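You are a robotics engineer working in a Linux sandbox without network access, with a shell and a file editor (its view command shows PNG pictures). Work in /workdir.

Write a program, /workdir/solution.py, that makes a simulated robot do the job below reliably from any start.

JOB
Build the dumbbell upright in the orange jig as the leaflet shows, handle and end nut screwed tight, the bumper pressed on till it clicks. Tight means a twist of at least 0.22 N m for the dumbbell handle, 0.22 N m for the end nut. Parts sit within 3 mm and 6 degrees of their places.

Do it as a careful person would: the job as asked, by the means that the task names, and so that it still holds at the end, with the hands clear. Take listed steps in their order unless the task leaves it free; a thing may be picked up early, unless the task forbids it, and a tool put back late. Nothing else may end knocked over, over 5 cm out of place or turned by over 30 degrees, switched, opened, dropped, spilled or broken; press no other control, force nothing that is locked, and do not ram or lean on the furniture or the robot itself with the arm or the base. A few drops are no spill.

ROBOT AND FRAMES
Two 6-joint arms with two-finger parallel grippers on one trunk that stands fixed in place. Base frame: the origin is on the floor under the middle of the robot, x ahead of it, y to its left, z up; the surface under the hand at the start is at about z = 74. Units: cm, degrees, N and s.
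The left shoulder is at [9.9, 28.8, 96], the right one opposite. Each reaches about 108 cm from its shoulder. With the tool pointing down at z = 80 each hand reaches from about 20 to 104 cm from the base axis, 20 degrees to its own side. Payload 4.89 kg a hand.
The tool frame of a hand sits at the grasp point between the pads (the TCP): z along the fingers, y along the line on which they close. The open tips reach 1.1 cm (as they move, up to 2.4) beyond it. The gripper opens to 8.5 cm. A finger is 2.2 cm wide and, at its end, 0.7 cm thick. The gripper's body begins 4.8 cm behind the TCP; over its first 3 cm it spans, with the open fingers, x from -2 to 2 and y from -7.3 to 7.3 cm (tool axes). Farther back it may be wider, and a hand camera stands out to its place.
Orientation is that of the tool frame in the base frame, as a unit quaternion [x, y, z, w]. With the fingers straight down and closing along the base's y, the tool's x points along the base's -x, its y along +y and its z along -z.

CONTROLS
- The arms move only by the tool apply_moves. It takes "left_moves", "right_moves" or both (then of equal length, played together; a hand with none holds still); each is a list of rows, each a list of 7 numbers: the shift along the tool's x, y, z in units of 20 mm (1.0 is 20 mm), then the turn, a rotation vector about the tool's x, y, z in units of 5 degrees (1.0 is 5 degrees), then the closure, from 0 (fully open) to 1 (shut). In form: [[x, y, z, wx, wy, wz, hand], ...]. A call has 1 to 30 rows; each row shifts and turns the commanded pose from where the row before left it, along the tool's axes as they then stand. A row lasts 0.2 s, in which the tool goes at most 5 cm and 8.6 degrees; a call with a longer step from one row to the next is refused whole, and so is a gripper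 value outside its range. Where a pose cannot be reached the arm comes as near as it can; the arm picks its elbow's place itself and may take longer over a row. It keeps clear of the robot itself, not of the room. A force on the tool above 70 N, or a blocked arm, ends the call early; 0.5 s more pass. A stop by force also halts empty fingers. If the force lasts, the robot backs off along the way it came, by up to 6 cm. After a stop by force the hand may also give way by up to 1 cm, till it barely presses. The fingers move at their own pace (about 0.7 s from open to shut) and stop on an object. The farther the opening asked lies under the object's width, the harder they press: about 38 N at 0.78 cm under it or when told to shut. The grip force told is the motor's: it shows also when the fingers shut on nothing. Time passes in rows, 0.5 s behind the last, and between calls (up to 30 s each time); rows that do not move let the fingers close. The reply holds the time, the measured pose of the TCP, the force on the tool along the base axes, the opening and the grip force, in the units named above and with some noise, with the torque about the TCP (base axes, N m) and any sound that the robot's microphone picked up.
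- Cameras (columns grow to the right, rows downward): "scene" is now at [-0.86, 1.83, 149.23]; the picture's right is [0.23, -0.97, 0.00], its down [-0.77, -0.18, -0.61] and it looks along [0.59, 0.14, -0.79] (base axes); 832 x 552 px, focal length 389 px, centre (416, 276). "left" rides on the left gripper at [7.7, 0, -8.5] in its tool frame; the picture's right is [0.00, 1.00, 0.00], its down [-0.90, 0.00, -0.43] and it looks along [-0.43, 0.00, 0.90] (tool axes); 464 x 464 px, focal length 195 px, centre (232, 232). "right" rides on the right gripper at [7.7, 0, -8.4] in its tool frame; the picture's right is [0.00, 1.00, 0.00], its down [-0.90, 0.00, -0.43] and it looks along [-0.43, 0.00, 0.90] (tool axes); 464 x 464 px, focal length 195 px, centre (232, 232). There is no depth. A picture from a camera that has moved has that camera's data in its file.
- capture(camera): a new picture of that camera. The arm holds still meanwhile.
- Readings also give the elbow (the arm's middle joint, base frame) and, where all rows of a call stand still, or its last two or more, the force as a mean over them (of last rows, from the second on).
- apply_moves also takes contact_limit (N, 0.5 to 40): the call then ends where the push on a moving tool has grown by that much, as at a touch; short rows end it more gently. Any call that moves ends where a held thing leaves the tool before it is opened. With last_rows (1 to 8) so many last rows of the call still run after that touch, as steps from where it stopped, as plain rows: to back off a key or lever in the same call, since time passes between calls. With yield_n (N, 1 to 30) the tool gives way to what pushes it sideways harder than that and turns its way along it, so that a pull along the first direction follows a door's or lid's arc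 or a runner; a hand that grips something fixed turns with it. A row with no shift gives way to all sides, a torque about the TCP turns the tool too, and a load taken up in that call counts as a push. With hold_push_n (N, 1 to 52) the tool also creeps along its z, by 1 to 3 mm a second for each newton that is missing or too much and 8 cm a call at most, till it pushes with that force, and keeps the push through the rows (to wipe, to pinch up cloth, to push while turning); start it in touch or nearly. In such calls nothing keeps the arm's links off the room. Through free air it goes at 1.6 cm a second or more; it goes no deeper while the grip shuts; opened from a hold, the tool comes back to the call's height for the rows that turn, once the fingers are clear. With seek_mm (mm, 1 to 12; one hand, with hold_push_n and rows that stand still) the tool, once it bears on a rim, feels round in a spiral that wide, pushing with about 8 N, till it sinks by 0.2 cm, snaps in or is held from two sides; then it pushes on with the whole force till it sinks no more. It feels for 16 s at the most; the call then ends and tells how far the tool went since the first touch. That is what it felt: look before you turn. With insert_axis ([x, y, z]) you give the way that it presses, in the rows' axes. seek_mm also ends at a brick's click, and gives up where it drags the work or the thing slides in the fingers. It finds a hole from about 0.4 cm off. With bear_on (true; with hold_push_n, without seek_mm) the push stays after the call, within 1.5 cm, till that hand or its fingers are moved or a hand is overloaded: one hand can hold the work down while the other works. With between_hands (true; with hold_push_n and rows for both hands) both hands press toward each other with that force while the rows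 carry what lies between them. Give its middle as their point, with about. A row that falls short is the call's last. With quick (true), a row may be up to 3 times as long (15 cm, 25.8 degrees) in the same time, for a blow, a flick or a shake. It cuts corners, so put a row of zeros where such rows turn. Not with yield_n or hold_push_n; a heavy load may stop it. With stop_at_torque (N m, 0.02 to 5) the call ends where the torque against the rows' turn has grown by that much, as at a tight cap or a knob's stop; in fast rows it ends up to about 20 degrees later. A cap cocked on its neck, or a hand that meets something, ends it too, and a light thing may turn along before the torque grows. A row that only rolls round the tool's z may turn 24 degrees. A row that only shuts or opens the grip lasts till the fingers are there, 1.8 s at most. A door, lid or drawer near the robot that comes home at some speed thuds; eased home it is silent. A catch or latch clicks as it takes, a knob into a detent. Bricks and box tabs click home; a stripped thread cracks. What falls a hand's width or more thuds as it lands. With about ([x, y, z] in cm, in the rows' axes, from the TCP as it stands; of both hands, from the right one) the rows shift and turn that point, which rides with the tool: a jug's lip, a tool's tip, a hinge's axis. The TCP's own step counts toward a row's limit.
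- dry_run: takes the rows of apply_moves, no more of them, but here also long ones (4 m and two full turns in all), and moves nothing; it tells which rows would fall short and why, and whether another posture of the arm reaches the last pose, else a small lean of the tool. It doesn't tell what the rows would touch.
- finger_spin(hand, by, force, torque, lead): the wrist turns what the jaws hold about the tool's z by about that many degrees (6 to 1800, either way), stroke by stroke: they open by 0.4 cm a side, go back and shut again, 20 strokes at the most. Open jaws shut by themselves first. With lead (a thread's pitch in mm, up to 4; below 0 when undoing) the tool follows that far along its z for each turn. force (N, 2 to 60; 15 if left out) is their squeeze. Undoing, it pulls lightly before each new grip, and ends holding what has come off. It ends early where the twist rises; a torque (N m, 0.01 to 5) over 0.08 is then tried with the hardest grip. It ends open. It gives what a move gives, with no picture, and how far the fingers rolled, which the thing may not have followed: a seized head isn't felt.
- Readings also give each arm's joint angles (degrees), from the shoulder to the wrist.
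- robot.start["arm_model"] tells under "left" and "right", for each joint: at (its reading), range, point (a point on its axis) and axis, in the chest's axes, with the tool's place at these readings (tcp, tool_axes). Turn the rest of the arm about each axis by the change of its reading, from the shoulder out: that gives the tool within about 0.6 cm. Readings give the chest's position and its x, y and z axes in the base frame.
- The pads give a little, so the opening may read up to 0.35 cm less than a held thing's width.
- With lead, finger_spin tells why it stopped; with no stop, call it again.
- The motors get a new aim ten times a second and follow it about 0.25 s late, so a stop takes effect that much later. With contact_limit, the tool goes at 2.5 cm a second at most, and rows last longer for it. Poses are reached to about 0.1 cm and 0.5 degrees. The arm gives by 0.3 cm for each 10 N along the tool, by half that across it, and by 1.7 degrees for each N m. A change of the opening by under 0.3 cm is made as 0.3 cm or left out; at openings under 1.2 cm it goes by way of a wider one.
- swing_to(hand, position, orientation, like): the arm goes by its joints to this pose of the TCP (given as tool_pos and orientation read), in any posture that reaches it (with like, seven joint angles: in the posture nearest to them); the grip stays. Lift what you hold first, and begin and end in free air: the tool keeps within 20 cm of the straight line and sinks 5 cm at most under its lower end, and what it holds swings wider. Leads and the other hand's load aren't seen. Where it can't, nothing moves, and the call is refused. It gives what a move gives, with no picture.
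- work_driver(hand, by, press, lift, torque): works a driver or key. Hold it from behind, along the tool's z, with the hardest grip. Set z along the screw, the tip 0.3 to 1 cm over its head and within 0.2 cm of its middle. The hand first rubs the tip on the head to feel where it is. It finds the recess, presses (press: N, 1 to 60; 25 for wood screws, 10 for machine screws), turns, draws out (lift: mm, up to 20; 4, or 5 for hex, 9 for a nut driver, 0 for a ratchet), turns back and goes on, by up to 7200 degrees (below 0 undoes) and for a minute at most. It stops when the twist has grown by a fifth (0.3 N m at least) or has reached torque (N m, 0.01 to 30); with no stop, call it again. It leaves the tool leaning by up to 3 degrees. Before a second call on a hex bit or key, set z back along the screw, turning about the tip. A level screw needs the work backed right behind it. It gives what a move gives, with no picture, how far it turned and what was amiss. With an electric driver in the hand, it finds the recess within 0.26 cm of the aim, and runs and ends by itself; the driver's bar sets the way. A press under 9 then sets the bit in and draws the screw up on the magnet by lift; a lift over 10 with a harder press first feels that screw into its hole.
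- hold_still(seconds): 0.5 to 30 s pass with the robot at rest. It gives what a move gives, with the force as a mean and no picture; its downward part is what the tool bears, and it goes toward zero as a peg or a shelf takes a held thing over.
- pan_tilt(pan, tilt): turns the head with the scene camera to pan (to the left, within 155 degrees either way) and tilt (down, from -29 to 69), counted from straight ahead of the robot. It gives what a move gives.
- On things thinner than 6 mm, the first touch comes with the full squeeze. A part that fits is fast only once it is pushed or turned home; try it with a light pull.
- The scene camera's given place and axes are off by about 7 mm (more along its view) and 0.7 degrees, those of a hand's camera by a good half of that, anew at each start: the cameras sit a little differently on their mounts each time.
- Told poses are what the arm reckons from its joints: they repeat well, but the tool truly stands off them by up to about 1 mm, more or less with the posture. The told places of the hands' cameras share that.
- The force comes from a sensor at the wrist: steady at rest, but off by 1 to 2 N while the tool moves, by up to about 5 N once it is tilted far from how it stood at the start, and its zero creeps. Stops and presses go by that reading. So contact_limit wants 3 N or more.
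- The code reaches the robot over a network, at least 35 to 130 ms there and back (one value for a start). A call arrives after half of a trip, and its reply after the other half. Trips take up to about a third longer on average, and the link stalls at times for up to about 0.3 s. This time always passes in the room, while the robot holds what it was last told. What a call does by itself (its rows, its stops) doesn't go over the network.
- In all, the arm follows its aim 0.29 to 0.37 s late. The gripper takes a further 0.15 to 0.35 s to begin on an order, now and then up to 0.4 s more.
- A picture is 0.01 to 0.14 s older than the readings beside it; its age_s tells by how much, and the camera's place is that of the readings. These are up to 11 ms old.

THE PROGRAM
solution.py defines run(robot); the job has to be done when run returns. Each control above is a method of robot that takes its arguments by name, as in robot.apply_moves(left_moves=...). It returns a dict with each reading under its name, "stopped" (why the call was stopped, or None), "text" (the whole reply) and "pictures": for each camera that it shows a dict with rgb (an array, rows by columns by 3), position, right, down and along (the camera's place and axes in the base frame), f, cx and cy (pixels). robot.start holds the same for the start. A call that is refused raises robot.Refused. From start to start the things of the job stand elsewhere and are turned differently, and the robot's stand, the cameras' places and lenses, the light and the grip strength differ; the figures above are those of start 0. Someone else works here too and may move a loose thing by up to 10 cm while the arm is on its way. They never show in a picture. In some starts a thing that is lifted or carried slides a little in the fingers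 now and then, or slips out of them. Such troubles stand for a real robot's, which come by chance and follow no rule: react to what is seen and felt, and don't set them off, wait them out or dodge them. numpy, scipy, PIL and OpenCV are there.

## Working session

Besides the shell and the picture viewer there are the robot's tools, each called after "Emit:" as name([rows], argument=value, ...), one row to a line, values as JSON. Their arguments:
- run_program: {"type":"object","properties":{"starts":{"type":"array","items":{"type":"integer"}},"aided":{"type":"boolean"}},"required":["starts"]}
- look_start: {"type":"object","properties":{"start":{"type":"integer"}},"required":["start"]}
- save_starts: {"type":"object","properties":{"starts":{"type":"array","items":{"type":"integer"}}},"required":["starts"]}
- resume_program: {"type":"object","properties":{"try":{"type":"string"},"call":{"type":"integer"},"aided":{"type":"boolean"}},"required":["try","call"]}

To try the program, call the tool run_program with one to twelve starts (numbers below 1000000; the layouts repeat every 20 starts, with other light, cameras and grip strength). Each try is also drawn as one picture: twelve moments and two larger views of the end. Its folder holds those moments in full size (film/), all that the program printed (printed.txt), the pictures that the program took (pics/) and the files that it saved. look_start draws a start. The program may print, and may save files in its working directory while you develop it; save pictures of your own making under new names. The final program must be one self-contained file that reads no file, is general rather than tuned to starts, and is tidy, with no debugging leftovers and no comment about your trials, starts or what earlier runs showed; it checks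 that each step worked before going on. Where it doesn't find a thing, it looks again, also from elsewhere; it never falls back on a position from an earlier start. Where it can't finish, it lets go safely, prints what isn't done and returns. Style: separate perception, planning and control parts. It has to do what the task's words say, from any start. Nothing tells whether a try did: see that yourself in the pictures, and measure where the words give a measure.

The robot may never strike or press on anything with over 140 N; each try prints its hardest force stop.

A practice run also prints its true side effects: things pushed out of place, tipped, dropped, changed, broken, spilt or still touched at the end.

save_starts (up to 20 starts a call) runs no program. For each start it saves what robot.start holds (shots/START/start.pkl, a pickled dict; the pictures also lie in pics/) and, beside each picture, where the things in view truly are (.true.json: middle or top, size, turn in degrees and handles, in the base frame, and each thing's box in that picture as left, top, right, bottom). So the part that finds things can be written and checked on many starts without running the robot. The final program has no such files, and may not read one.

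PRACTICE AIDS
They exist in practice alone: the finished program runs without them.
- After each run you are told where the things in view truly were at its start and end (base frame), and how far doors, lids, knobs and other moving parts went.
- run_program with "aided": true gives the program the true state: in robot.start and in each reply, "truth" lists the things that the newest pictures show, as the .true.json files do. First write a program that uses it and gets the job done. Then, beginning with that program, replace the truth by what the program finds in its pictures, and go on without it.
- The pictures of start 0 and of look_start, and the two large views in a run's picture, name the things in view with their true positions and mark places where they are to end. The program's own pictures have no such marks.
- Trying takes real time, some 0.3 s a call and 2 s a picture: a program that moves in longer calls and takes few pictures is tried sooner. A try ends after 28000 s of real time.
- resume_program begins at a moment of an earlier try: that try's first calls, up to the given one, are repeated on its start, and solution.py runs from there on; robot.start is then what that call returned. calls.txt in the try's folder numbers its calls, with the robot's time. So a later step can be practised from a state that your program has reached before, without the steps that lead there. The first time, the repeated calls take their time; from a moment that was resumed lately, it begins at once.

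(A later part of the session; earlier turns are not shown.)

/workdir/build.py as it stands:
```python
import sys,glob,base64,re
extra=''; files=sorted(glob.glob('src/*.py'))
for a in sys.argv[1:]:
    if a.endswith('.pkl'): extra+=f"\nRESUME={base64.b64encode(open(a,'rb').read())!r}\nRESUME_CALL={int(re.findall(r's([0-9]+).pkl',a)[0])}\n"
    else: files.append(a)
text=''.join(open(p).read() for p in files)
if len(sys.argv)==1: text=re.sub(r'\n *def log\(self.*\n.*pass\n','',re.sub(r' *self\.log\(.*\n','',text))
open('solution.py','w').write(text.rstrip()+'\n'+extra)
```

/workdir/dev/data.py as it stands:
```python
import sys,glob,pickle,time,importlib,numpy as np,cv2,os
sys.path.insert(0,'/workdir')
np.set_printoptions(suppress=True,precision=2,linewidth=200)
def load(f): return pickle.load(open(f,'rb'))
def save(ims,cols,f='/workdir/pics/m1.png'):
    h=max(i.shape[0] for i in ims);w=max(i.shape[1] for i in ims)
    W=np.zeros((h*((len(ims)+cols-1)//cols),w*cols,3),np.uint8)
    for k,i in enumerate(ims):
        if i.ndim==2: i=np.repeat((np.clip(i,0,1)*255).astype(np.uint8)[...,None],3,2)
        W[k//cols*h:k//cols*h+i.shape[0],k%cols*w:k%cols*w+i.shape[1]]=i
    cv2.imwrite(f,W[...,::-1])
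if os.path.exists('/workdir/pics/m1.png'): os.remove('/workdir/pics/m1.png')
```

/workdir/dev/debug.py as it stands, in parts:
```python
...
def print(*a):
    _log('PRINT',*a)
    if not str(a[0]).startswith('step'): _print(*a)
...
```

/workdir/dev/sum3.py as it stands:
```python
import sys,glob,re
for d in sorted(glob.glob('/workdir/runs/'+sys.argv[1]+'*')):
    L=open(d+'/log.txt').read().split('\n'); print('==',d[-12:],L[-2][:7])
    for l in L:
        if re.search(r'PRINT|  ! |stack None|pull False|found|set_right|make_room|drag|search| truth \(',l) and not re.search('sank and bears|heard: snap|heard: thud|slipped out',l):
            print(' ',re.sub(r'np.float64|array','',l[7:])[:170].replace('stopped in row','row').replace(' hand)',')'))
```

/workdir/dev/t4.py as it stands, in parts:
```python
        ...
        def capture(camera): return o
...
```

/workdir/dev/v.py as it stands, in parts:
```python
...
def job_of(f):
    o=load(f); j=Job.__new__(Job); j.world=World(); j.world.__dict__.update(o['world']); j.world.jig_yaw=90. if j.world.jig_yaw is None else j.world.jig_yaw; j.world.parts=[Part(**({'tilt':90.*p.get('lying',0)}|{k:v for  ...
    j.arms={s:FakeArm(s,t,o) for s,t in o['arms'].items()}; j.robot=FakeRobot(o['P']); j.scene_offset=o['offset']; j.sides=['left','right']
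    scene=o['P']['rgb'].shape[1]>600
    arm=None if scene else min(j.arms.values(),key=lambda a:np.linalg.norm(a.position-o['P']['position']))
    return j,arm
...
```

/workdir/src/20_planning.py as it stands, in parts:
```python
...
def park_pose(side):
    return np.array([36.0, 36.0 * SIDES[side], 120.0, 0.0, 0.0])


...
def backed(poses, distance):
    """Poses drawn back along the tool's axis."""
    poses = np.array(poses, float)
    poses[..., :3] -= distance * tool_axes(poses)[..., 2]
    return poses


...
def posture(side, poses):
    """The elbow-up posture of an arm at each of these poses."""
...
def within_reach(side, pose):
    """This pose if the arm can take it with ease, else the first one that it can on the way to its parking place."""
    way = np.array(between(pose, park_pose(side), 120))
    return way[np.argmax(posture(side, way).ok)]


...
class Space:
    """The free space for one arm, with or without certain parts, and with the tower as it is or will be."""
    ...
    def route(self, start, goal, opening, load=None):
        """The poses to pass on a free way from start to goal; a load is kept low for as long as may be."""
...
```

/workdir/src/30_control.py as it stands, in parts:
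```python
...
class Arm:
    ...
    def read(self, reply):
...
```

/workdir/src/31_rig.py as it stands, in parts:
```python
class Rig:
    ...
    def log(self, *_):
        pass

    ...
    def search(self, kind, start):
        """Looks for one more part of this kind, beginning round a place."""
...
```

View /workdir/runs/033_start100/film.png

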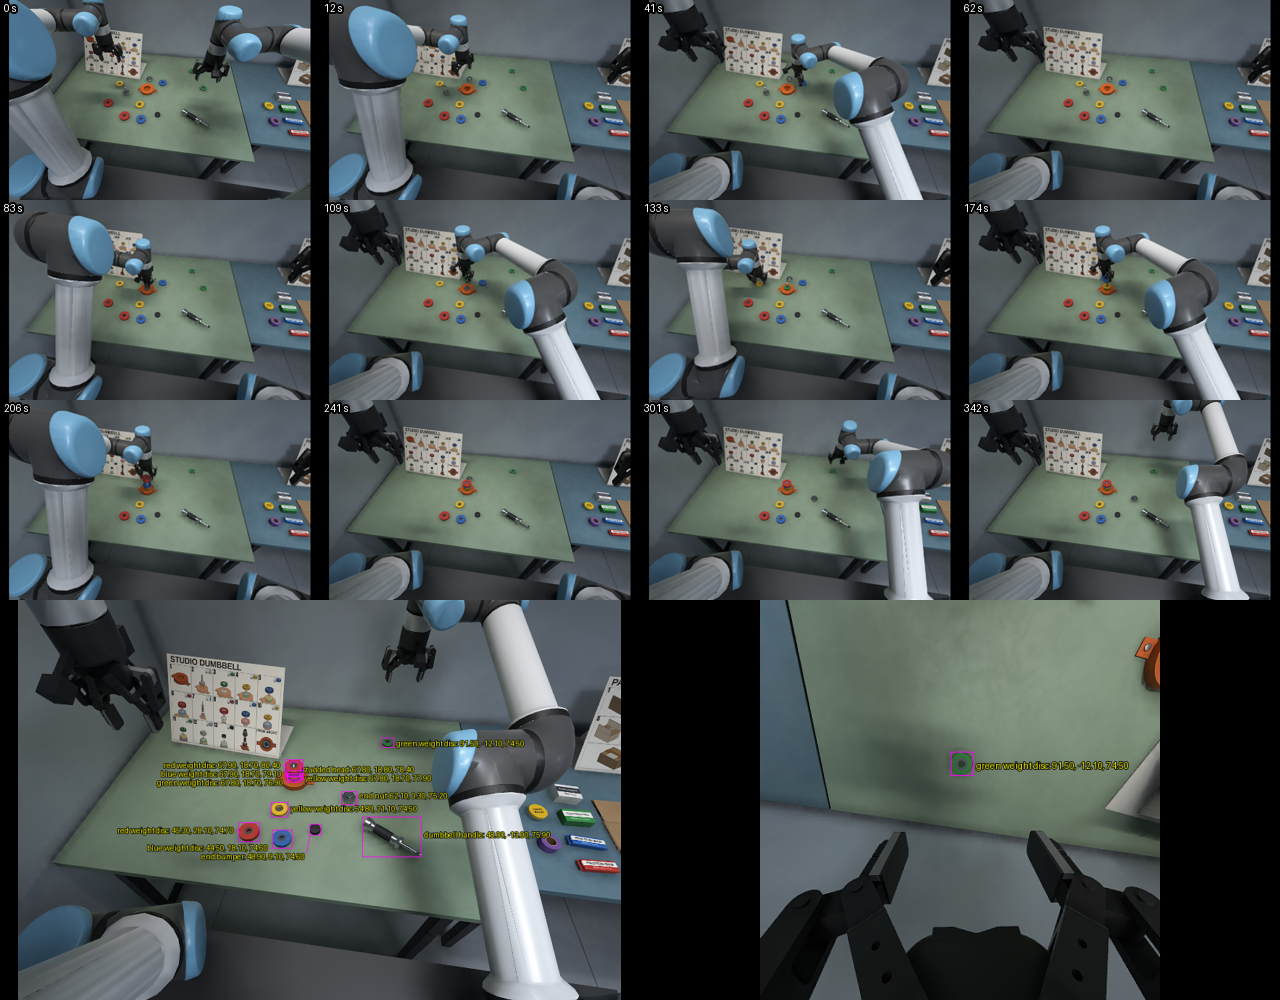

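```bash
cd /workdir; cp solution.py /tmp/sol_dev.py; cat > solution.py <<'EOF'
def run(robot):
    print(robot.start.get('text'))
    for k,v in robot.start.items():
        if k not in ('pictures','arm_model','text'): print(k,v)
    robot.capture(camera='scene')
EOF
```

```text
(no output)
```

Emit:
resume_program(try="033_start100", call=163)

```text
start 100: the program ran to its end; ended at 316 s after 1 calls; force stops 0; side effects: none; picture: runs/034_start100/film.png
truly, at the start (base frame, cm): studded head middle [62.7, 31.7, 77.8], turned 178.0 degrees; green weight disc middle [91.4, -11.0, 74.5], turned 171.0 degrees; yellow weight disc middle [70.6, 38.7, 74.5], turned 90.0 degrees; blue weight disc middle [44.5, 18.1, 74.6], turned 34.0 degrees; red weight disc middle [45.3, 28.1, 74.7], turned -100.0 degrees; red weight disc middle [53.3, 40.7, 74.7], turned 162.0 degrees; blue weight disc middle [75.7, 9.4, 74.6], turned -131.0 degrees; yellow weight disc middle [54.8, 21.1, 74.5], turned 140.0 degrees; green weight disc middle [74.6, -18.5, 74.5], turned -112.0 degrees; dumbbell handle middle [48.0, -13.0, 75.9], turned -124.0 degrees; end nut middle [77.8, 19.2, 75.2], turned 140.0 degrees; end bumper middle [48.9, 9.1, 74.6], turned 69.0 degrees; leaflet middle [88.4, 46.3, 87.3], turned -95.0 degrees
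truly, at the end (base frame, cm): studded head middle [67.8, 18.8, 78.4], turned 149.0 degrees; green weight disc middle [91.5, -12.1, 74.5], turned 171.0 degrees; yellow weight disc middle [67.8, 18.7, 77.9], turned 72.0 degrees; blue weight disc middle [44.5, 18.1, 74.6], turned 34.0 degrees; red weight disc middle [45.3, 28.1, 74.7], turned -100.0 degrees; red weight disc middle [67.9, 18.7, 80.4], turned 138.0 degrees; blue weight disc middle [67.9, 18.7, 79.1], turned 156.0 degrees; yellow weight disc middle [54.8, 21.1, 74.5], turned 140.0 degrees; green weight disc middle [67.8, 18.7, 76.9], turned -166.0 degrees; dumbbell handle middle [48.0, -13.0, 75.9], turned -124.0 degrees; end nut middle [62.1, 0.3, 75.2], turned 122.0 degrees; end bumper middle [48.9, 9.1, 74.6], turned 69.0 degrees
clock: 315.9
left_tool_pos: [35.82, 36.04, 119.83]
left_orientation: [-0.002, 1.0, -0.001, 0.001]
left_force: [-0.2, 0.2, -0.1]
left_ft_torque: [-0.02, -0.02, 0.0]
left_opening: 6.05
left_finger_force: 0.1
left_joint angles: [-15.0, -28.8, 0.0, 102.8, 74.2, 89.9, -14.7]
left_elbow: [-13.58, 35.99, 133.29]
right_tool_pos: [91.38, -11.8, 88.18]
right_orientation: [-0.097, 0.995, -0.002, -0.002]
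right_force: [-0.9, -0.2, -0.5]
right_ft_torque: [0.03, -0.12, -0.03]
right_opening: 3.94
right_finger_force: 0.1
right_joint angles: [11.0, 73.1, 0.0, 10.8, 83.8, 90.2, 0.0]
right_elbow: [45.78, -33.5, 108.31]
right joints allow a turn about the tool's z of: [170.0, -170.0]
chest position: [0.01, 0.0, 96.0]
chest axes: [[1.0, 0.0, 0.0], [0.0, 1.0, 0.0], [0.0, 0.0, 1.0]]
head pan, tilt: [8.3, 50.8]
stopped None
clock 315.9
left_tool_pos [35.82, 36.04, 119.83]
left_orientation [-0.002, 1.0, -0.001, 0.001]
left_force [-0.2, 0.2, -0.1]
left_ft_torque [-0.02, -0.02, 0.0]
left_opening 6.05
left_finger_force 0.1
left_joint angles [-15.0, -28.8, 0.0, 102.8, 74.2, 89.9, -14.7]
left_elbow [-13.58, 35.99, 133.29]
right_tool_pos [91.38, -11.8, 88.18]
right_orientation [-0.097, 0.995, -0.002, -0.002]
right_force [-0.9, -0.2, -0.5]
right_ft_torque [0.03, -0.12, -0.03]
right_opening 3.94
right_finger_force 0.1
right_joint angles [11.0, 73.1, 0.0, 10.8, 83.8, 90.2, 0.0]
right_elbow [45.78, -33.5, 108.31]
right joints allow a turn about the tool's z of [170.0, -170.0]
chest position [0.01, 0.0, 96.0]
chest axes [[1.0, 0.0, 0.0], [0.0, 1.0, 0.0], [0.0, 0.0, 1.0]]
head pan, tilt [8.3, 50.8]
```

```bash
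cd /workdir; cp /tmp/sol_dev.py solution.py; cat > /tmp/t1.py <<'EOF'
import sys; sys.path.insert(0,'/workdir/dev')
from v import *
np.set_printoptions(suppress=True,precision=2)
j,arm=job_of('/workdir/runs/033_start100/v036.pkl')
p=np.array([91.38,-11.81,76.4,11,0.])
for d in (0,4.8,9,11.8,18.8,25):
    q=backed(p,d); w=within_reach('right',q)
    print(d,q,posture('right',q).stretch,w,posture('right',w).stretch)
    print('   ',Space(j.world,'right').route(w,park_pose('right'),4.0))
EOF
dev/py /tmp/t1.py; cat dev/t_plan.py
```

```text
0 [ 91.38 -11.81  76.4   11.     0.  ] [79.7] [ 91.38 -11.81  76.4   11.     0.  ] [79.7]
    [[ 36. -36. 120.   0.   0.]]
4.8 [ 91.38 -11.81  81.2   11.     0.  ] [80.12] [ 91.38 -11.81  81.2   11.     0.  ] [80.12]
    [[ 36. -36. 120.   0.   0.]]
9 [ 91.38 -11.81  85.4   11.     0.  ] [80.72] [ 90.91 -12.01  85.69  10.91   0.  ] [80.26]
    [[ 36. -36. 120.   0.   0.]]
11.8 [ 91.38 -11.81  88.2   11.     0.  ] [81.24] [ 90.45 -12.22  88.73  10.82   0.  ] [80.34]
    [[ 36. -36. 120.   0.   0.]]
18.8 [ 91.38 -11.81  95.2   11.     0.  ] [82.93] [ 88.59 -13.03  96.45  10.45   0.  ] [80.36]
    [[ 36. -36. 120.   0.   0.]]
25 [ 91.38 -11.81 101.4   11.     0.  ] [84.89] [ 86.26 -14.05 103.12   9.98   0.  ] [80.29]
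    [[ 36. -36. 120.   0.   0.]]
from v import *
import json,time
def layout(n):
    o=load(f'/workdir/shots/{n}/start.pkl')
    class R: start=o
    v=View(o['pictures']['scene'],np.zeros(6),0); w=World()
    for s in SIDES: v.hide_spheres(*arm_cover(s,Arm(R,s).pose,8.5))
    v.read_colours(lifted(level_grid((40,-25),(85,35),1.),TABLE))
    w.table=find_table(v); 
    for t in json.load(open(f'/workdir/shots/{n}/pics/000_scene.true.json'))['things']:
        nm=t['name'];c=np.array(t['centre'][:2])
        if nm=='leaflet': a=t['yaw']+90; w.leaflet=np.array([*(c-unit(a)*LEAFLET_DEPTH/2),a])
        for k in SHAPES:
            if k in nm.split(): w.parts.append(Part(k,c-unit(t['yaw'])*(8.72-6.45),t['yaw'],90.) if k=='handle' else Part(k,c,t['yaw']))
    if w.leaflet is None: w.leaflet=np.array([95.,0,0])
    v.hide_leaflet(w.leaflet); w.jig=find_jig(v,table_grid(w,.5,3.)); 
    if w.jig is None: w.jig=w.table.mean(0)
    w.table=w.jig+np.array([[-40,-60],[40,-60],[40,60],[-40,60.]]); w.jig_yaw=90.
    return w
if __name__=='__main__':
  for n in range(20):
    w=layout(n); out=[]
    for p in w.parts:
        if p.kind=='handle':
            g=righting_grasps(w,p,list(SIDES)); g=g[0] if g else None
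        else: g=direct_grasp(w,p,LEAFLET_ORDER.index(p.kind),list(SIDES),built=0)
        out.append(f"{p.kind[:3]}:-" if g is None else f"{p.kind[:3]}:{g.cost:.1f}"+('!%.1f'%Space(w,g.side).overhang(g.pose)[1][0] if Space(w,g.side).overhang(g.pose)[1][0] else ''))
    print(n,w.jig.round(),min(w.inside_table(p.at) for p in w.parts).round(),' '.join(out),[len(calibration_poses(w,s)) for s in SIDES],len(list(search_poses(w,list(SIDES),w.jig))))
```

```bash
cd /workdir; cat > /tmp/t2.py <<'EOF'
import sys,re; sys.path.insert(0,'/workdir/dev')
from v import *
rows=[]
for f in sorted(glob.glob('/workdir/runs/*/log.txt')):
    L=open(f).read().split('\n'); side=None
    for i,l in enumerate(L):
        m=re.search(r' take (\w+) \[.*?\] (left|right)',l)
        if m: kind,side=m.groups()
        m=re.search(r'took \[.*?\] \S+ \[(.*?)\]',l)
        if m and side:
            p=np.array(m.group(1).split(),float)
            if len(p)!=5: continue
            slip=any('left the tool' in x or 'slipped' in x for x in L[i+1:i+3])
            rows.append((posture(side,p).stretch[0],kind,f[14:28],p[4],slip))
rows.sort(reverse=True)
print(len(rows))
for r in rows[:25]: print(r)
EOF
dev/py /tmp/t2.py
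```

```text
1044
(np.float64(80.99366206521645), 'nut', '024_start53/lo', np.float64(0.0), True)
(np.float64(79.2670022390903), 'handle', '028_start26/lo', np.float64(0.0), False)
(np.float64(79.24364319239018), 'blue', '028_start28/lo', np.float64(0.0), False)
(np.float64(79.15998732197752), 'blue', '033_start108/l', np.float64(0.0), False)
(np.float64(79.15687785269428), 'nut', '024_start57/lo', np.float64(0.0), False)
(np.float64(79.12323452770816), 'nut', '029_start37/lo', np.float64(0.0), False)
(np.float64(79.11847313039074), 'blue', '022_start48/lo', np.float64(0.0), False)
(np.float64(78.32399670075624), 'blue', '033_start106/l', np.float64(0.0), False)
(np.float64(78.2569699489385), 'blue', '022_start46/lo', np.float64(0.0), False)
(np.float64(78.19473490317733), 'blue', '032_start46/lo', np.float64(0.0), False)
(np.float64(78.18024440278977), 'blue', '028_start26/lo', np.float64(0.0), False)
(np.float64(78.17533654235353), 'blue', '032_start26/lo', np.float64(0.0), False)
(np.float64(78.12830654655754), 'blue', '019_start26/lo', np.float64(0.0), False)
(np.float64(77.91307939181645), 'handle', '024_start57/lo', np.float64(45.0), False)
(np.float64(77.9050501462375), 'nut', '029_start27/lo', np.float64(0.0), False)
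(np.float64(77.87293365560595), 'nut', '033_start107/l', np.float64(0.0), False)
(np.float64(77.83828781170708), 'nut', '022_start47/lo', np.float64(0.0), False)
(np.float64(77.32946975462826), 'nut', '029_start33/lo', np.float64(-30.0), False)
(np.float64(77.29774554236742), 'handle', '028_start21/lo', np.float64(0.0), True)
(np.float64(77.28153130950443), 'handle', '030_start21/lo', np.float64(0.0), False)
(np.float64(77.26286771979214), 'handle', '018_start21/lo', np.float64(0.0), False)
(np.float64(77.24155294174119), 'blue', '018_start23/lo', np.float64(0.0), False)
(np.float64(77.24095790500273), 'blue', '021_start23/lo', np.float64(0.0), False)
(np.float64(77.22595719618876), 'blue', '033_start103/l', np.float64(0.0), False)
(np.float64(77.21844670414819), 'blue', '029_start23/lo', np.float64(0.0), False)
```

```bash
cd /workdir; python build.py dev/debug.py; python -c "import ast;ast.parse(open('solution.py').read())"; grep -n "within_reach" solution.py; df -h . | tail -1; du -sh runs
```

```text
1069:def within_reach(side, pose):
1722:        start = within_reach(arm.side, arm.pose)
2241:                    arm.go(within_reach(arm.side, backed(arm.pose, 7.0)), step=2.0)
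/dev/vda        252G  5.3G   76G   7% /
3.8G	runs
```

Emit:
run_program(starts=[100,110,111,112,113,114,115,116,117,118,119])

```text
start 100: the program ran to its end; ended at 759 s after 377 calls; force stops 0; side effects: none; picture: runs/035_start100/film.png
truly, at the start (base frame, cm): studded head middle [62.7, 31.7, 77.8], turned 178.0 degrees; green weight disc middle [91.4, -11.0, 74.5], turned 171.0 degrees; yellow weight disc middle [70.6, 38.7, 74.5], turned 90.0 degrees; blue weight disc middle [44.5, 18.1, 74.6], turned 34.0 degrees; red weight disc middle [45.3, 28.1, 74.7], turned -100.0 degrees; red weight disc middle [53.3, 40.7, 74.7], turned 162.0 degrees; blue weight disc middle [75.7, 9.4, 74.6], turned -131.0 degrees; yellow weight disc middle [54.8, 21.1, 74.5], turned 140.0 degrees; green weight disc middle [74.6, -18.5, 74.5], turned -112.0 degrees; dumbbell handle middle [48.0, -13.0, 75.9], turned -124.0 degrees; end nut middle [77.8, 19.2, 75.2], turned 140.0 degrees; end bumper middle [48.9, 9.1, 74.6], turned 69.0 degrees; leaflet middle [88.4, 46.3, 87.3], turned -95.0 degrees
truly, at the end (base frame, cm): green weight disc middle [67.8, 18.8, 96.9], turned -169.0 degrees; yellow weight disc middle [67.9, 18.8, 77.9], turned 61.0 degrees; blue weight disc middle [67.8, 18.8, 94.7], turned 38.0 degrees; red weight disc middle [67.8, 18.8, 93.4], turned -110.0 degrees; red weight disc middle [67.8, 18.8, 80.4], turned 135.0 degrees; blue weight disc middle [67.9, 18.8, 79.1], turned -128.0 degrees; yellow weight disc middle [67.8, 18.8, 95.8], turned 138.0 degrees; green weight disc middle [67.8, 18.8, 76.9], turned -168.0 degrees; dumbbell handle middle [67.8, 18.8, 89.8], turned -135.0 degrees; end nut middle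 [67.8, 18.8, 98.6], turned -152.0 degrees; end bumper middle [67.8, 18.8, 99.8], turned 84.0 degrees
the dumbbell is built

start 110: the program ran to its end; ended at 751 s after 387 calls; force stops 0; side effects: none; picture: runs/035_start110/film.png
truly, at the start (base frame, cm): studded head middle [42.1, 14.2, 77.8], turned -132.0 degrees; green weight disc middle [45.6, -26.1, 74.5], turned -82.0 degrees; yellow weight disc middle [67.8, 44.8, 74.5], turned 40.0 degrees; blue weight disc middle [68.1, -15.8, 74.6], turned 107.0 degrees; red weight disc middle [42.9, 36.0, 74.7], turned 168.0 degrees; red weight disc middle [58.2, 43.2, 74.7], turned 65.0 degrees; blue weight disc middle [58.6, 1.1, 74.6], turned -147.0 degrees; yellow weight disc middle [73.4, 20.0, 74.5], turned -93.0 degrees; green weight disc middle [43.6, -6.8, 74.5], turned 159.0 degrees; dumbbell handle middle [86.3, -2.5, 75.9], turned -59.0 degrees; end nut middle [48.9, 0.8, 75.2], turned 85.0 degrees; end bumper middle [52.1, 9.1, 74.6], turned 144.0 degrees; leaflet middle [91.3, 34.5, 87.3], turned -91.0 degrees; balm tin middle [58.8, -62.0, 75.1], turned -82.0 degrees
truly, at the end (base frame, cm): green weight disc middle [62.8, 13.8, 76.9], turned -52.0 degrees; yellow weight disc middle [62.7, 13.8, 95.8], turned 12.0 degrees; blue weight disc middle [62.8, 13.7, 79.1], turned 130.0 degrees; red weight disc middle [62.8, 13.8, 80.4], turned 142.0 degrees; red weight disc middle [62.7, 13.7, 93.4], turned 32.0 degrees; blue weight disc middle [62.8, 13.8, 94.7], turned 157.0 degrees; yellow weight disc middle [62.9, 13.7, 77.9], turned -106.0 degrees; green weight disc middle [62.8, 13.8, 96.9], turned 103.0 degrees; dumbbell handle middle [62.8, 13.8, 89.8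], turned -78.0 degrees; end nut middle [62.8, 13.8, 98.6], turned 130.0 degrees; end bumper middle [62.8, 13.8, 99.8], turned 152.0 degrees
the dumbbell is built

start 111: the program ran to its end; ended at 695 s after 355 calls; force stops 0; side effects: none; picture: runs/035_start111/film.png
truly, at the start (base frame, cm): studded head middle [55.8, 27.7, 77.8], turned 77.0 degrees; green weight disc middle [70.7, 0.5, 74.5], turned -175.0 degrees; yellow weight disc middle [33.5, 13.9, 74.5], turned 83.0 degrees; blue weight disc middle [45.8, -3.2, 74.6], turned -47.0 degrees; red weight disc middle [67.7, 11.8, 74.7], turned 127.0 degrees; red weight disc middle [62.4, 40.5, 74.7], turned 106.0 degrees; blue weight disc middle [41.8, -18.9, 74.6], turned -153.0 degrees; yellow weight disc middle [49.0, 40.6, 74.5], turned 86.0 degrees; green weight disc middle [60.2, -13.5, 74.5], turned -105.0 degrees; dumbbell handle middle [68.2, -27.8, 75.9], turned 81.0 degrees; end nut middle [76.8, -7.1, 75.2], turned 9.0 degrees; end bumper middle [45.9, 16.0, 74.6], turned 178.0 degrees; leaflet middle [85.1, 30.8, 87.3], turned -87.0 degrees
truly, at the end (base frame, cm): studded head middle [57.8, 8.8, 78.4], turned 27.0 degrees; green weight disc middle [57.8, 8.8, 96.9], turned -164.0 degrees; yellow weight disc middle [57.8, 8.8, 95.8], turned 65.0 degrees; blue weight disc middle [57.9, 8.8, 94.7], turned -32.0 degrees; red weight disc middle [57.7, 8.8, 80.4], turned 120.0 degrees; red weight disc middle [57.8, 8.8, 93.4], turned 73.0 degrees; blue weight disc middle [57.8, 8.8, 79.1], turned -128.0 degrees; yellow weight disc middle [57.8, 8.8, 77.9], turned 46.0 degrees; green weight disc middle [57.8, 8.8, 76.9], turned -98.0 degrees; dumbbell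 handle middle [57.8, 8.8, 89.8], turned -95.0 degrees; end nut middle [57.8, 8.8, 98.6], turned 77.0 degrees; end bumper middle [57.8, 8.8, 99.8], turned 167.0 degrees
the dumbbell is built

start 112: the program ran to its end; ended at 743 s after 394 calls; force stops 0; side effects: none; picture: runs/035_start112/film.png
truly, at the start (base frame, cm): studded head middle [52.4, 25.7, 77.8], turned -105.0 degrees; green weight disc middle [56.4, -2.1, 74.5], turned -140.0 degrees; yellow weight disc middle [55.6, 36.4, 74.5], turned 76.0 degrees; blue weight disc middle [46.4, -6.4, 74.6], turned -6.0 degrees; red weight disc middle [39.1, 43.5, 74.7], turned 117.0 degrees; red weight disc middle [68.0, 49.4, 74.7], turned 155.0 degrees; blue weight disc middle [66.5, 4.2, 74.6], turned 80.0 degrees; yellow weight disc middle [65.0, 31.3, 74.5], turned 124.0 degrees; green weight disc middle [43.3, 23.6, 74.5], turned -118.0 degrees; dumbbell handle middle [60.4, -23.0, 75.9], turned -100.0 degrees; end nut middle [73.1, -6.0, 75.2], turned 142.0 degrees; end bumper middle [34.5, 22.6, 74.6], turned 145.0 degrees; leaflet middle [87.2, 38.8, 87.3], turned -89.0 degrees
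truly, at the end (base frame, cm): green weight disc middle [57.8, 18.8, 76.9], turned -123.0 degrees; yellow weight disc middle [57.8, 18.8, 77.9], turned 54.0 degrees; blue weight disc middle [57.7, 18.8, 79.1], turned 18.0 degrees; red weight disc middle [57.8, 18.8, 93.4], turned 76.0 degrees; red weight disc middle [57.8, 18.8, 80.4], turned 122.0 degrees; blue weight disc middle [57.8, 18.8, 94.7], turned 33.0 degrees; yellow weight disc middle [57.8, 18.8, 95.8], turned 108.0 degrees; green weight disc middle [57.8, 18.7, 96.9], turned -124.0 degrees; dumbbell handle middle [57.8, 18.8, 89.8], turned -145.0 degrees; end nut middle [57.8, 18.8, 98.6], turned -167.0 degrees; end bumper middle [57.8, 18.8, 99.8], turned 145.0 degrees
the dumbbell is built

start 113: the program ran to its end; ended at 856 s after 420 calls; force stops 0; side effects: none; picture: runs/035_start113/film.png
truly, at the start (base frame, cm): studded head middle [61.4, 2.3, 77.8], turned 61.0 degrees; green weight disc middle [63.8, -7.7, 74.5], turned -117.0 degrees; yellow weight disc middle [51.4, 8.8, 74.5], turned 43.0 degrees; blue weight disc middle [78.0, -12.0, 74.6], turned -138.0 degrees; red weight disc middle [73.7, 20.0, 74.7], turned -91.0 degrees; red weight disc middle [53.0, 32.3, 74.7], turned -137.0 degrees; blue weight disc middle [55.9, -9.3, 74.6], turned 77.0 degrees; yellow weight disc middle [64.1, 36.5, 74.5], turned -172.0 degrees; green weight disc middle [61.0, -25.3, 74.5], turned 71.0 degrees; dumbbell handle middle [81.1, 8.8, 75.9], turned -19.0 degrees; end nut middle [86.9, 1.6, 75.2], turned 9.0 degrees; end bumper middle [46.1, -1.1, 74.6], turned -46.0 degrees; leaflet middle [89.2, 36.2, 87.3], turned -89.0 degrees; balm tin middle [58.8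, -62.0, 75.1], turned -82.0 degrees; sports tape roll middle [47.8, -62.0, 75.2], turned 90.0 degrees
truly, at the end (base frame, cm): green weight disc middle [62.8, 13.8, 96.9], turned -163.0 degrees; yellow weight disc middle [62.8, 13.8, 95.8], turned -20.0 degrees; blue weight disc middle [62.9, 13.8, 79.1], turned -119.0 degrees; red weight disc middle [62.8, 13.8, 93.4], turned -99.0 degrees; red weight disc middle [62.8, 13.8, 80.4], turned -159.0 degrees; blue weight disc middle [62.8, 13.8, 94.7], turned 30.0 degrees; yellow weight disc middle [62.8, 13.8, 77.9], turned 160.0 degrees; green weight disc middle [62.8, 13.8, 76.9], turned 96.0 degrees; dumbbell handle middle [62.8, 13.8, 89.8], turned -123.0 degrees; end nut middle [62.8, 13.8, 98.6], turned -50.0 degrees; end bumper middle [62.8, 13.8, 99.8], turned -25.0 degrees
the dumbbell is built

start 114: the program ran to its end; ended at 691 s after 367 calls; force stops 0; side effects: none; picture: runs/035_start114/film.png
truly, at the start (base frame, cm): studded head middle [52.0, -5.7, 77.8], turned -16.0 degrees; green weight disc middle [65.5, -5.6, 74.5], turned -103.0 degrees; yellow weight disc middle [60.8, 26.0, 74.5], turned -158.0 degrees; blue weight disc middle [50.0, 3.0, 74.6], turned -82.0 degrees; red weight disc middle [63.3, 43.9, 74.7], turned -94.0 degrees; red weight disc middle [66.4, 15.3, 74.7], turned 1.0 degrees; blue weight disc middle [38.5, -16.5, 74.6], turned -89.0 degrees; yellow weight disc middle [39.8, 36.5, 74.5], turned -23.0 degrees; green weight disc middle [40.5, -6.7, 74.5], turned -20.0 degrees; dumbbell handle middle [79.8, -15.7, 75.9], turned -141.0 degrees; end nut middle [51.8, 20.9, 75.2], turned 91.0 degrees; end bumper middle [73.1, -2.6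, 74.6], turned -29.0 degrees; leaflet middle [85.9, 23.0, 87.3], turned -91.0 degrees
truly, at the end (base frame, cm): studded head middle [57.8, 3.8, 78.4], turned -34.0 degrees; green weight disc middle [57.9, 3.8, 96.9], turned -84.0 degrees; yellow weight disc middle [57.9, 3.8, 95.8], turned -179.0 degrees; blue weight disc middle [57.8, 3.8, 79.1], turned -88.0 degrees; red weight disc middle [57.8, 3.8, 80.4], turned -137.0 degrees; red weight disc middle [57.8, 3.8, 93.4], turned -12.0 degrees; blue weight disc middle [57.9, 3.8, 94.7], turned -64.0 degrees; yellow weight disc middle [57.8, 3.8, 77.9], turned -53.0 degrees; green weight disc middle [57.8, 3.8, 76.9], turned -6.0 degrees; dumbbell handle middle [57.8, 3.8, 89.8], turned -138.0 degrees; end nut middle [57.8, 3.8, 98.6], turned 134.0 degrees; end bumper middle [57.8, 3.8, 99.8], turned -21.0 degrees
the dumbbell is built

start 115: the program ran to its end; ended at 700 s after 345 calls; force stops 0; side effects: none; picture: runs/035_start115/film.png
truly, at the start (base frame, cm): studded head middle [67.2, 18.9, 77.8], turned 95.0 degrees; green weight disc middle [72.7, 6.3, 74.5], turned -126.0 degrees; yellow weight disc middle [65.9, 59.4, 74.5], turned 46.0 degrees; blue weight disc middle [62.7, 4.9, 74.6], turned -49.0 degrees; red weight disc middle [50.1, 36.8, 74.7], turned -26.0 degrees; red weight disc middle [62.0, 34.8, 74.7], turned 155.0 degrees; blue weight disc middle [64.6, -15.5, 74.6], turned 137.0 degrees; yellow weight disc middle [44.2, 60.5, 74.5], turned -128.0 degrees; green weight disc middle [75.3, -14.1, 74.5], turned 49.0 degrees; dumbbell handle middle [48.9, -3.7, 75.9], turned 33.0 degrees; end nut middle [51.9, 10.0, 75.2], turned -166.0 degrees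; end bumper middle [48.6, 22.0, 74.6], turned 27.0 degrees; leaflet middle [83.3, 36.3, 87.3], turned -89.0 degrees; balm tin middle [53.8, -57.0, 75.1], turned -82.0 degrees
truly, at the end (base frame, cm): green weight disc middle [57.9, 18.8, 96.9], turned -174.0 degrees; yellow weight disc middle [57.9, 18.8, 95.8], turned 4.0 degrees; blue weight disc middle [57.8, 18.8, 94.7], turned -101.0 degrees; red weight disc middle [57.8, 18.9, 80.4], turned -51.0 degrees; red weight disc middle [57.8, 18.8, 93.4], turned 135.0 degrees; blue weight disc middle [57.8, 18.9, 79.1], turned 161.0 degrees; yellow weight disc middle [57.9, 18.8, 77.9], turned 175.0 degrees; green weight disc middle [57.8, 18.8, 76.9], turned 75.0 degrees; dumbbell handle middle [57.8, 18.8, 89.8], turned -86.0 degrees; end nut middle [57.8, 18.8, 98.6], turned -95.0 degrees; end bumper middle [57.8, 18.8, 99.8], turned 25.0 degrees
the dumbbell is built

start 116: the program ran to its end; ended at 908 s after 448 calls; force stops 0; side effects: none; picture: runs/035_start116/film.png
truly, at the start (base frame, cm): studded head middle [75.2, 18.7, 77.8], turned -167.0 degrees; green weight disc middle [79.8, -3.5, 74.5], turned 163.0 degrees; yellow weight disc middle [65.2, 46.5, 74.5], turned 20.0 degrees; blue weight disc middle [52.4, -14.9, 74.6], turned -24.0 degrees; red weight disc middle [58.1, 27.7, 74.7], turned 152.0 degrees; red weight disc middle [69.3, 36.5, 74.7], turned 174.0 degrees; blue weight disc middle [49.6, 6.2, 74.6], turned -179.0 degrees; yellow weight disc middle [44.3, 50.5, 74.5], turned 124.0 degrees; green weight disc middle [53.6, -4.2, 74.5], turned -36.0 degrees; dumbbell handle middle [73.0, 7.0, 75.9], turned -11.0 degrees; end nut middle [77.4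, -19.6, 75.2], turned -24.0 degrees; end bumper middle [68.6, 28.4, 74.6], turned -119.0 degrees; leaflet middle [89.7, 33.2, 87.3], turned -89.0 degrees
truly, at the end (base frame, cm): green weight disc middle [62.7, 13.8, 76.9], turned 176.0 degrees; yellow weight disc middle [62.8, 13.8, 95.8], turned -13.0 degrees; blue weight disc middle [62.8, 13.9, 79.1], turned -16.0 degrees; red weight disc middle [62.8, 13.8, 93.4], turned 133.0 degrees; red weight disc middle [62.8, 13.8, 80.4], turned 150.0 degrees; blue weight disc middle [62.8, 13.8, 94.7], turned 118.0 degrees; yellow weight disc middle [62.8, 13.8, 77.9], turned 78.0 degrees; green weight disc middle [62.8, 13.8, 96.9], turned -88.0 degrees; dumbbell handle middle [62.8, 13.8, 89.8], turned 44.0 degrees; end nut middle [62.8, 13.8, 98.6], turned 71.0 degrees; end bumper middle [62.8, 13.8, 99.8], turned -132.0 degrees
the dumbbell is built

start 117: the program ran to its end; ended at 702 s after 350 calls; force stops 0; side effects: none; picture: runs/035_start117/film.png
truly, at the start (base frame, cm): studded head middle [63.2, 27.1, 77.8], turned 27.0 degrees; green weight disc middle [65.2, -23.6, 74.5], turned -9.0 degrees; yellow weight disc middle [55.2, 0.5, 74.5], turned -84.0 degrees; blue weight disc middle [85.6, -8.4, 74.6], turned 26.0 degrees; red weight disc middle [63.6, -15.0, 74.7], turned 82.0 degrees; red weight disc middle [71.5, 20.4, 74.7], turned -109.0 degrees; blue weight disc middle [47.1, -11.6, 74.6], turned -143.0 degrees; yellow weight disc middle [54.7, 11.7, 74.5], turned -87.0 degrees; green weight disc middle [84.8, -30.7, 74.5], turned -100.0 degrees; dumbbell handle middle [72.1, -45.2, 75.9], turned -64.0 degrees; end nut middle [92.9, -18.7, 75.2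], turned 0.0 degrees; end bumper middle [74.5, 6.8, 74.6], turned 139.0 degrees; leaflet middle [94.4, 24.1, 87.3], turned -89.0 degrees
truly, at the end (base frame, cm): green weight disc middle [67.9, -1.2, 96.9], turned 7.0 degrees; yellow weight disc middle [67.9, -1.2, 95.8], turned -83.0 degrees; blue weight disc middle [67.8, -1.2, 94.7], turned 33.0 degrees; red weight disc middle [67.9, -1.2, 93.4], turned 90.0 degrees; red weight disc middle [67.9, -1.2, 80.4], turned -129.0 degrees; blue weight disc middle [67.9, -1.2, 79.1], turned -129.0 degrees; yellow weight disc middle [67.9, -1.2, 77.9], turned -96.0 degrees; green weight disc middle [67.8, -1.2, 76.9], turned -79.0 degrees; dumbbell handle middle [67.8, -1.2, 89.8], turned -111.0 degrees; end nut middle [67.8, -1.2, 98.6], turned 59.0 degrees; end bumper middle [67.8, -1.2, 99.8], turned 141.0 degrees
the dumbbell is built

start 118: the program ran to its end; ended at 740 s after 365 calls; force stops 0; side effects: none; picture: runs/035_start118/film.png
truly, at the start (base frame, cm): studded head middle [57.7, 6.1, 77.8], turned 116.0 degrees; green weight disc middle [54.9, -6.0, 74.5], turned -124.0 degrees; yellow weight disc middle [55.1, 18.4, 74.5], turned -25.0 degrees; blue weight disc middle [80.4, -19.1, 74.6], turned 113.0 degrees; red weight disc middle [77.8, 2.8, 74.7], turned 138.0 degrees; red weight disc middle [75.3, 23.2, 74.7], turned -158.0 degrees; blue weight disc middle [74.5, -10.7, 74.6], turned 97.0 degrees; yellow weight disc middle [63.8, 32.3, 74.5], turned -128.0 degrees; green weight disc middle [63.4, -20.1, 74.5], turned -148.0 degrees; dumbbell handle middle [66.7, -30.0, 75.9], turned 108.0 degrees; end nut middle [77.0, -34.1, 75.2], turned 106.0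 degrees; end bumper middle [46.9, -33.7, 74.6], turned 128.0 degrees; leaflet middle [96.7, 11.7, 87.3], turned -88.0 degrees
truly, at the end (base frame, cm): green weight disc middle [67.8, -1.2, 76.9], turned -125.0 degrees; yellow weight disc middle [67.8, -1.2, 95.8], turned -39.0 degrees; blue weight disc middle [67.8, -1.2, 79.1], turned 125.0 degrees; red weight disc middle [67.8, -1.2, 80.4], turned 128.0 degrees; red weight disc middle [67.8, -1.2, 93.4], turned -179.0 degrees; blue weight disc middle [67.9, -1.2, 94.7], turned 115.0 degrees; yellow weight disc middle [67.8, -1.2, 77.9], turned -161.0 degrees; green weight disc middle [67.9, -1.2, 96.9], turned -134.0 degrees; dumbbell handle middle [67.8, -1.2, 89.8], turned -110.0 degrees; end nut middle [67.8, -1.2, 98.6], turned 180.0 degrees; end bumper middle [67.8, -1.2, 99.8], turned 156.0 degrees
the dumbbell is built

start 119: the program ran to its end; ended at 962 s after 472 calls; force stops 0; side effects: none; picture: runs/035_start119/film.png
truly, at the start (base frame, cm): studded head middle [57.7, -11.8, 77.8], turned 163.0 degrees; green weight disc middle [83.5, -2.1, 74.5], turned 129.0 degrees; yellow weight disc middle [69.9, 36.2, 74.5], turned -145.0 degrees; blue weight disc middle [43.7, 6.0, 74.6], turned -13.0 degrees; red weight disc middle [53.0, 41.0, 74.7], turned -119.0 degrees; red weight disc middle [62.8, 45.5, 74.7], turned -108.0 degrees; blue weight disc middle [65.3, -2.0, 74.6], turned -108.0 degrees; yellow weight disc middle [40.5, 32.7, 74.5], turned -76.0 degrees; green weight disc middle [57.7, -30.3, 74.5], turned -95.0 degrees; dumbbell handle middle [66.7, 21.7, 75.9], turned 117.0 degrees; end nut middle [48.2, 27.1, 75.2], turned 97.0 degrees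; end bumper middle [41.4, 19.0, 74.6], turned -169.0 degrees; leaflet middle [86.6, 33.1, 87.3], turned -90.0 degrees
truly, at the end (base frame, cm): green weight disc middle [57.8, 8.8, 76.9], turned 142.0 degrees; yellow weight disc middle [57.9, 8.8, 77.9], turned -176.0 degrees; blue weight disc middle [57.8, 8.8, 79.1], turned -8.0 degrees; red weight disc middle [57.8, 8.8, 93.4], turned -156.0 degrees; red weight disc middle [57.8, 8.8, 80.4], turned -148.0 degrees; blue weight disc middle [57.7, 8.8, 94.7], turned -90.0 degrees; yellow weight disc middle [57.8, 8.8, 95.8], turned -87.0 degrees; green weight disc middle [57.7, 8.8, 96.9], turned -78.0 degrees; dumbbell handle middle [57.8, 8.8, 89.8], turned -46.0 degrees; end nut middle [57.8, 8.8, 98.6], turned 136.0 degrees; end bumper middle [57.8, 8.8, 99.8], turned -174.0 degrees
the dumbbell is built
```

```bash
cd /workdir; python dev/sum3.py 035 | cut -c1-200; echo; grep -h "twists" runs/035*/log.txt | sed 's/.*twists//' | awk '{print $NF}' | tr -d ']' | sort -n | tr '\n' ' '; echo; for d in runs/035*; do echo -n "$(grep -c 'heard: snap' $d/log.txt) "; done
```

```text
== 035_start100  758.6 
  c89 PRINT step 3: the fingers met something above the yellow part
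  c163 set_right handle [ 49.7  -11.43]
  c377 PRINT the dumbbell is built
== 035_start110  750.6 
  c120 set_right handle [85.52 -0.92]
  c147 PRINT step 6: the handle part has slid far in the fingers
  c179 found ('handle', ([71.41, -4.04]), -167, 0, 0.0, (36.9))
  c387 PRINT the dumbbell is built
== 035_start111  694.9 
  c64 PRINT step 2: the fingers did not close on the green part
  c130 set_right handle [ 69.49 -30.1 ]
  c355 PRINT the dumbbell is built
== 035_start112  743.0 
  c132 set_right handle [ 60.56 -21.04]
  c142 set_right handle [56.5  -4.24]
  c165 PRINT step 6: the handle part has slid far in the fingers
  c167 PRINT step 6: the handle part is fast on the stack
  c231   ! right row 3 (right): the held thing left the tool [] [66.41  4.24 80.89] 4.40
  c245 found ('blue', ([66.43,  4.16]), 3, 0, 0.0, (37.3))
  c394 PRINT the dumbbell is built
== 035_start113  855.5 
  c142 found ('nut', ([72.69, -3.86]), 47, 0, 0.0, (23.5))
  c142 set_right handle [80.25  8.46]
  c166 set_right handle [54.94 31.03]
  c295   ! right row 6 (right): the held thing left the tool [] [57.34  2.5  96.6 ] 1.47
  c308 found ('nut', ([56.23,  8.9 ]), -147, 0, 0.0, (27.4))
  c420 PRINT the dumbbell is built
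== 035_start114  690.5 
  c64 PRINT step 2: the fingers did not close on the green part
  c134 set_right handle [ 83.69 -15.63]
  c367 PRINT the dumbbell is built
== 035_start115  700.3 
  c123 set_right handle [47.03 -5.19]
  c345 PRINT the dumbbell is built
== 035_start116  908.4 
  c61 found ('head', ([71.07, 18.39]), -105, 0, 0.0, (23.1))
  c115 PRINT step 4: the fingers did not close on the blue part
  c127 found ('blue', ([46.91, -7.71]), -45, 0, 0.0, (39.9))
  c156 set_right handle [71.05  7.14]
  c166 set_right handle [68.98 -5.71]
  c194 PRINT step 6: the handle part has slid far in the fingers
  c213   ! left row 4 (left): the held thing left the tool [] [ 63.58   0.85 101.37] 0.00
  c224 found ('handle', ([62.94, -8.31]), -95, 90, 0.0, (33.0))
  c224 set_right handle [62.94 -8.31]
  c448 PRINT the dumbbell is built
== 035_start117  702.1 
  c125 set_right handle [ 70.71 -43.17]
  c135 set_right handle [ 72.02 -34.51]
  c350 PRINT the dumbbell is built
== 035_start118  739.5 
  c59 PRINT step 2: there is no room to grip the green part
  c127 set_right handle [ 68.07 -33.29]
  c365 PRINT the dumbbell is built
== 035_start119  962.2 
  c67   ! right row 7 (right): the held thing left the tool [] [ 57.63 -10.6   83.74] 1.27
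  c78 found ('green', ([ 58.9 , -18.99]), 165, 0, 0.0, (28.9))
  c137 set_right handle [67.65 20.27]
  c161   ! left row 4 (left): the held thing left the tool [] [ 47.25   4.99 100.35] 0.00
  c172 found
  c172 search handle [57.79  8.81]
  c182 found ('handle', ([48.76, -2.29]), -80, 90, 0.0, (26.1))
  c182 set_right handle [48.76 -2.29]
  c278   ! right row 4 (right): the held thing left the tool [] [43.72 22.98 81.  ] 2.51
  c290 found ('yellow', ([40.66, 30.58]), 146, 0, 0.0, (37.7))
  c302   ! left row 4 (left): the held thing left the tool [] [47.33 12.08 91.04] 2.20
  c315 found ('yellow', ([47.31, 12.06]), -70, 0, 0.0, (35.7))
  c357 found ('green', ([48.2 ,  4.69]), -168, 0, 0.0, (30.7))
  c472 PRINT the dumbbell is built

0.43 0.44 0.44 0.44 0.44 0.44 0.44 0.46 0.46 0.46 0.46 0.47 0.47 0.47 0.47 0.48 0.49 0.49 0.49 0.49 0.51 0.51 
1 1 1 1 1 2 1 1 1 2 1 
```

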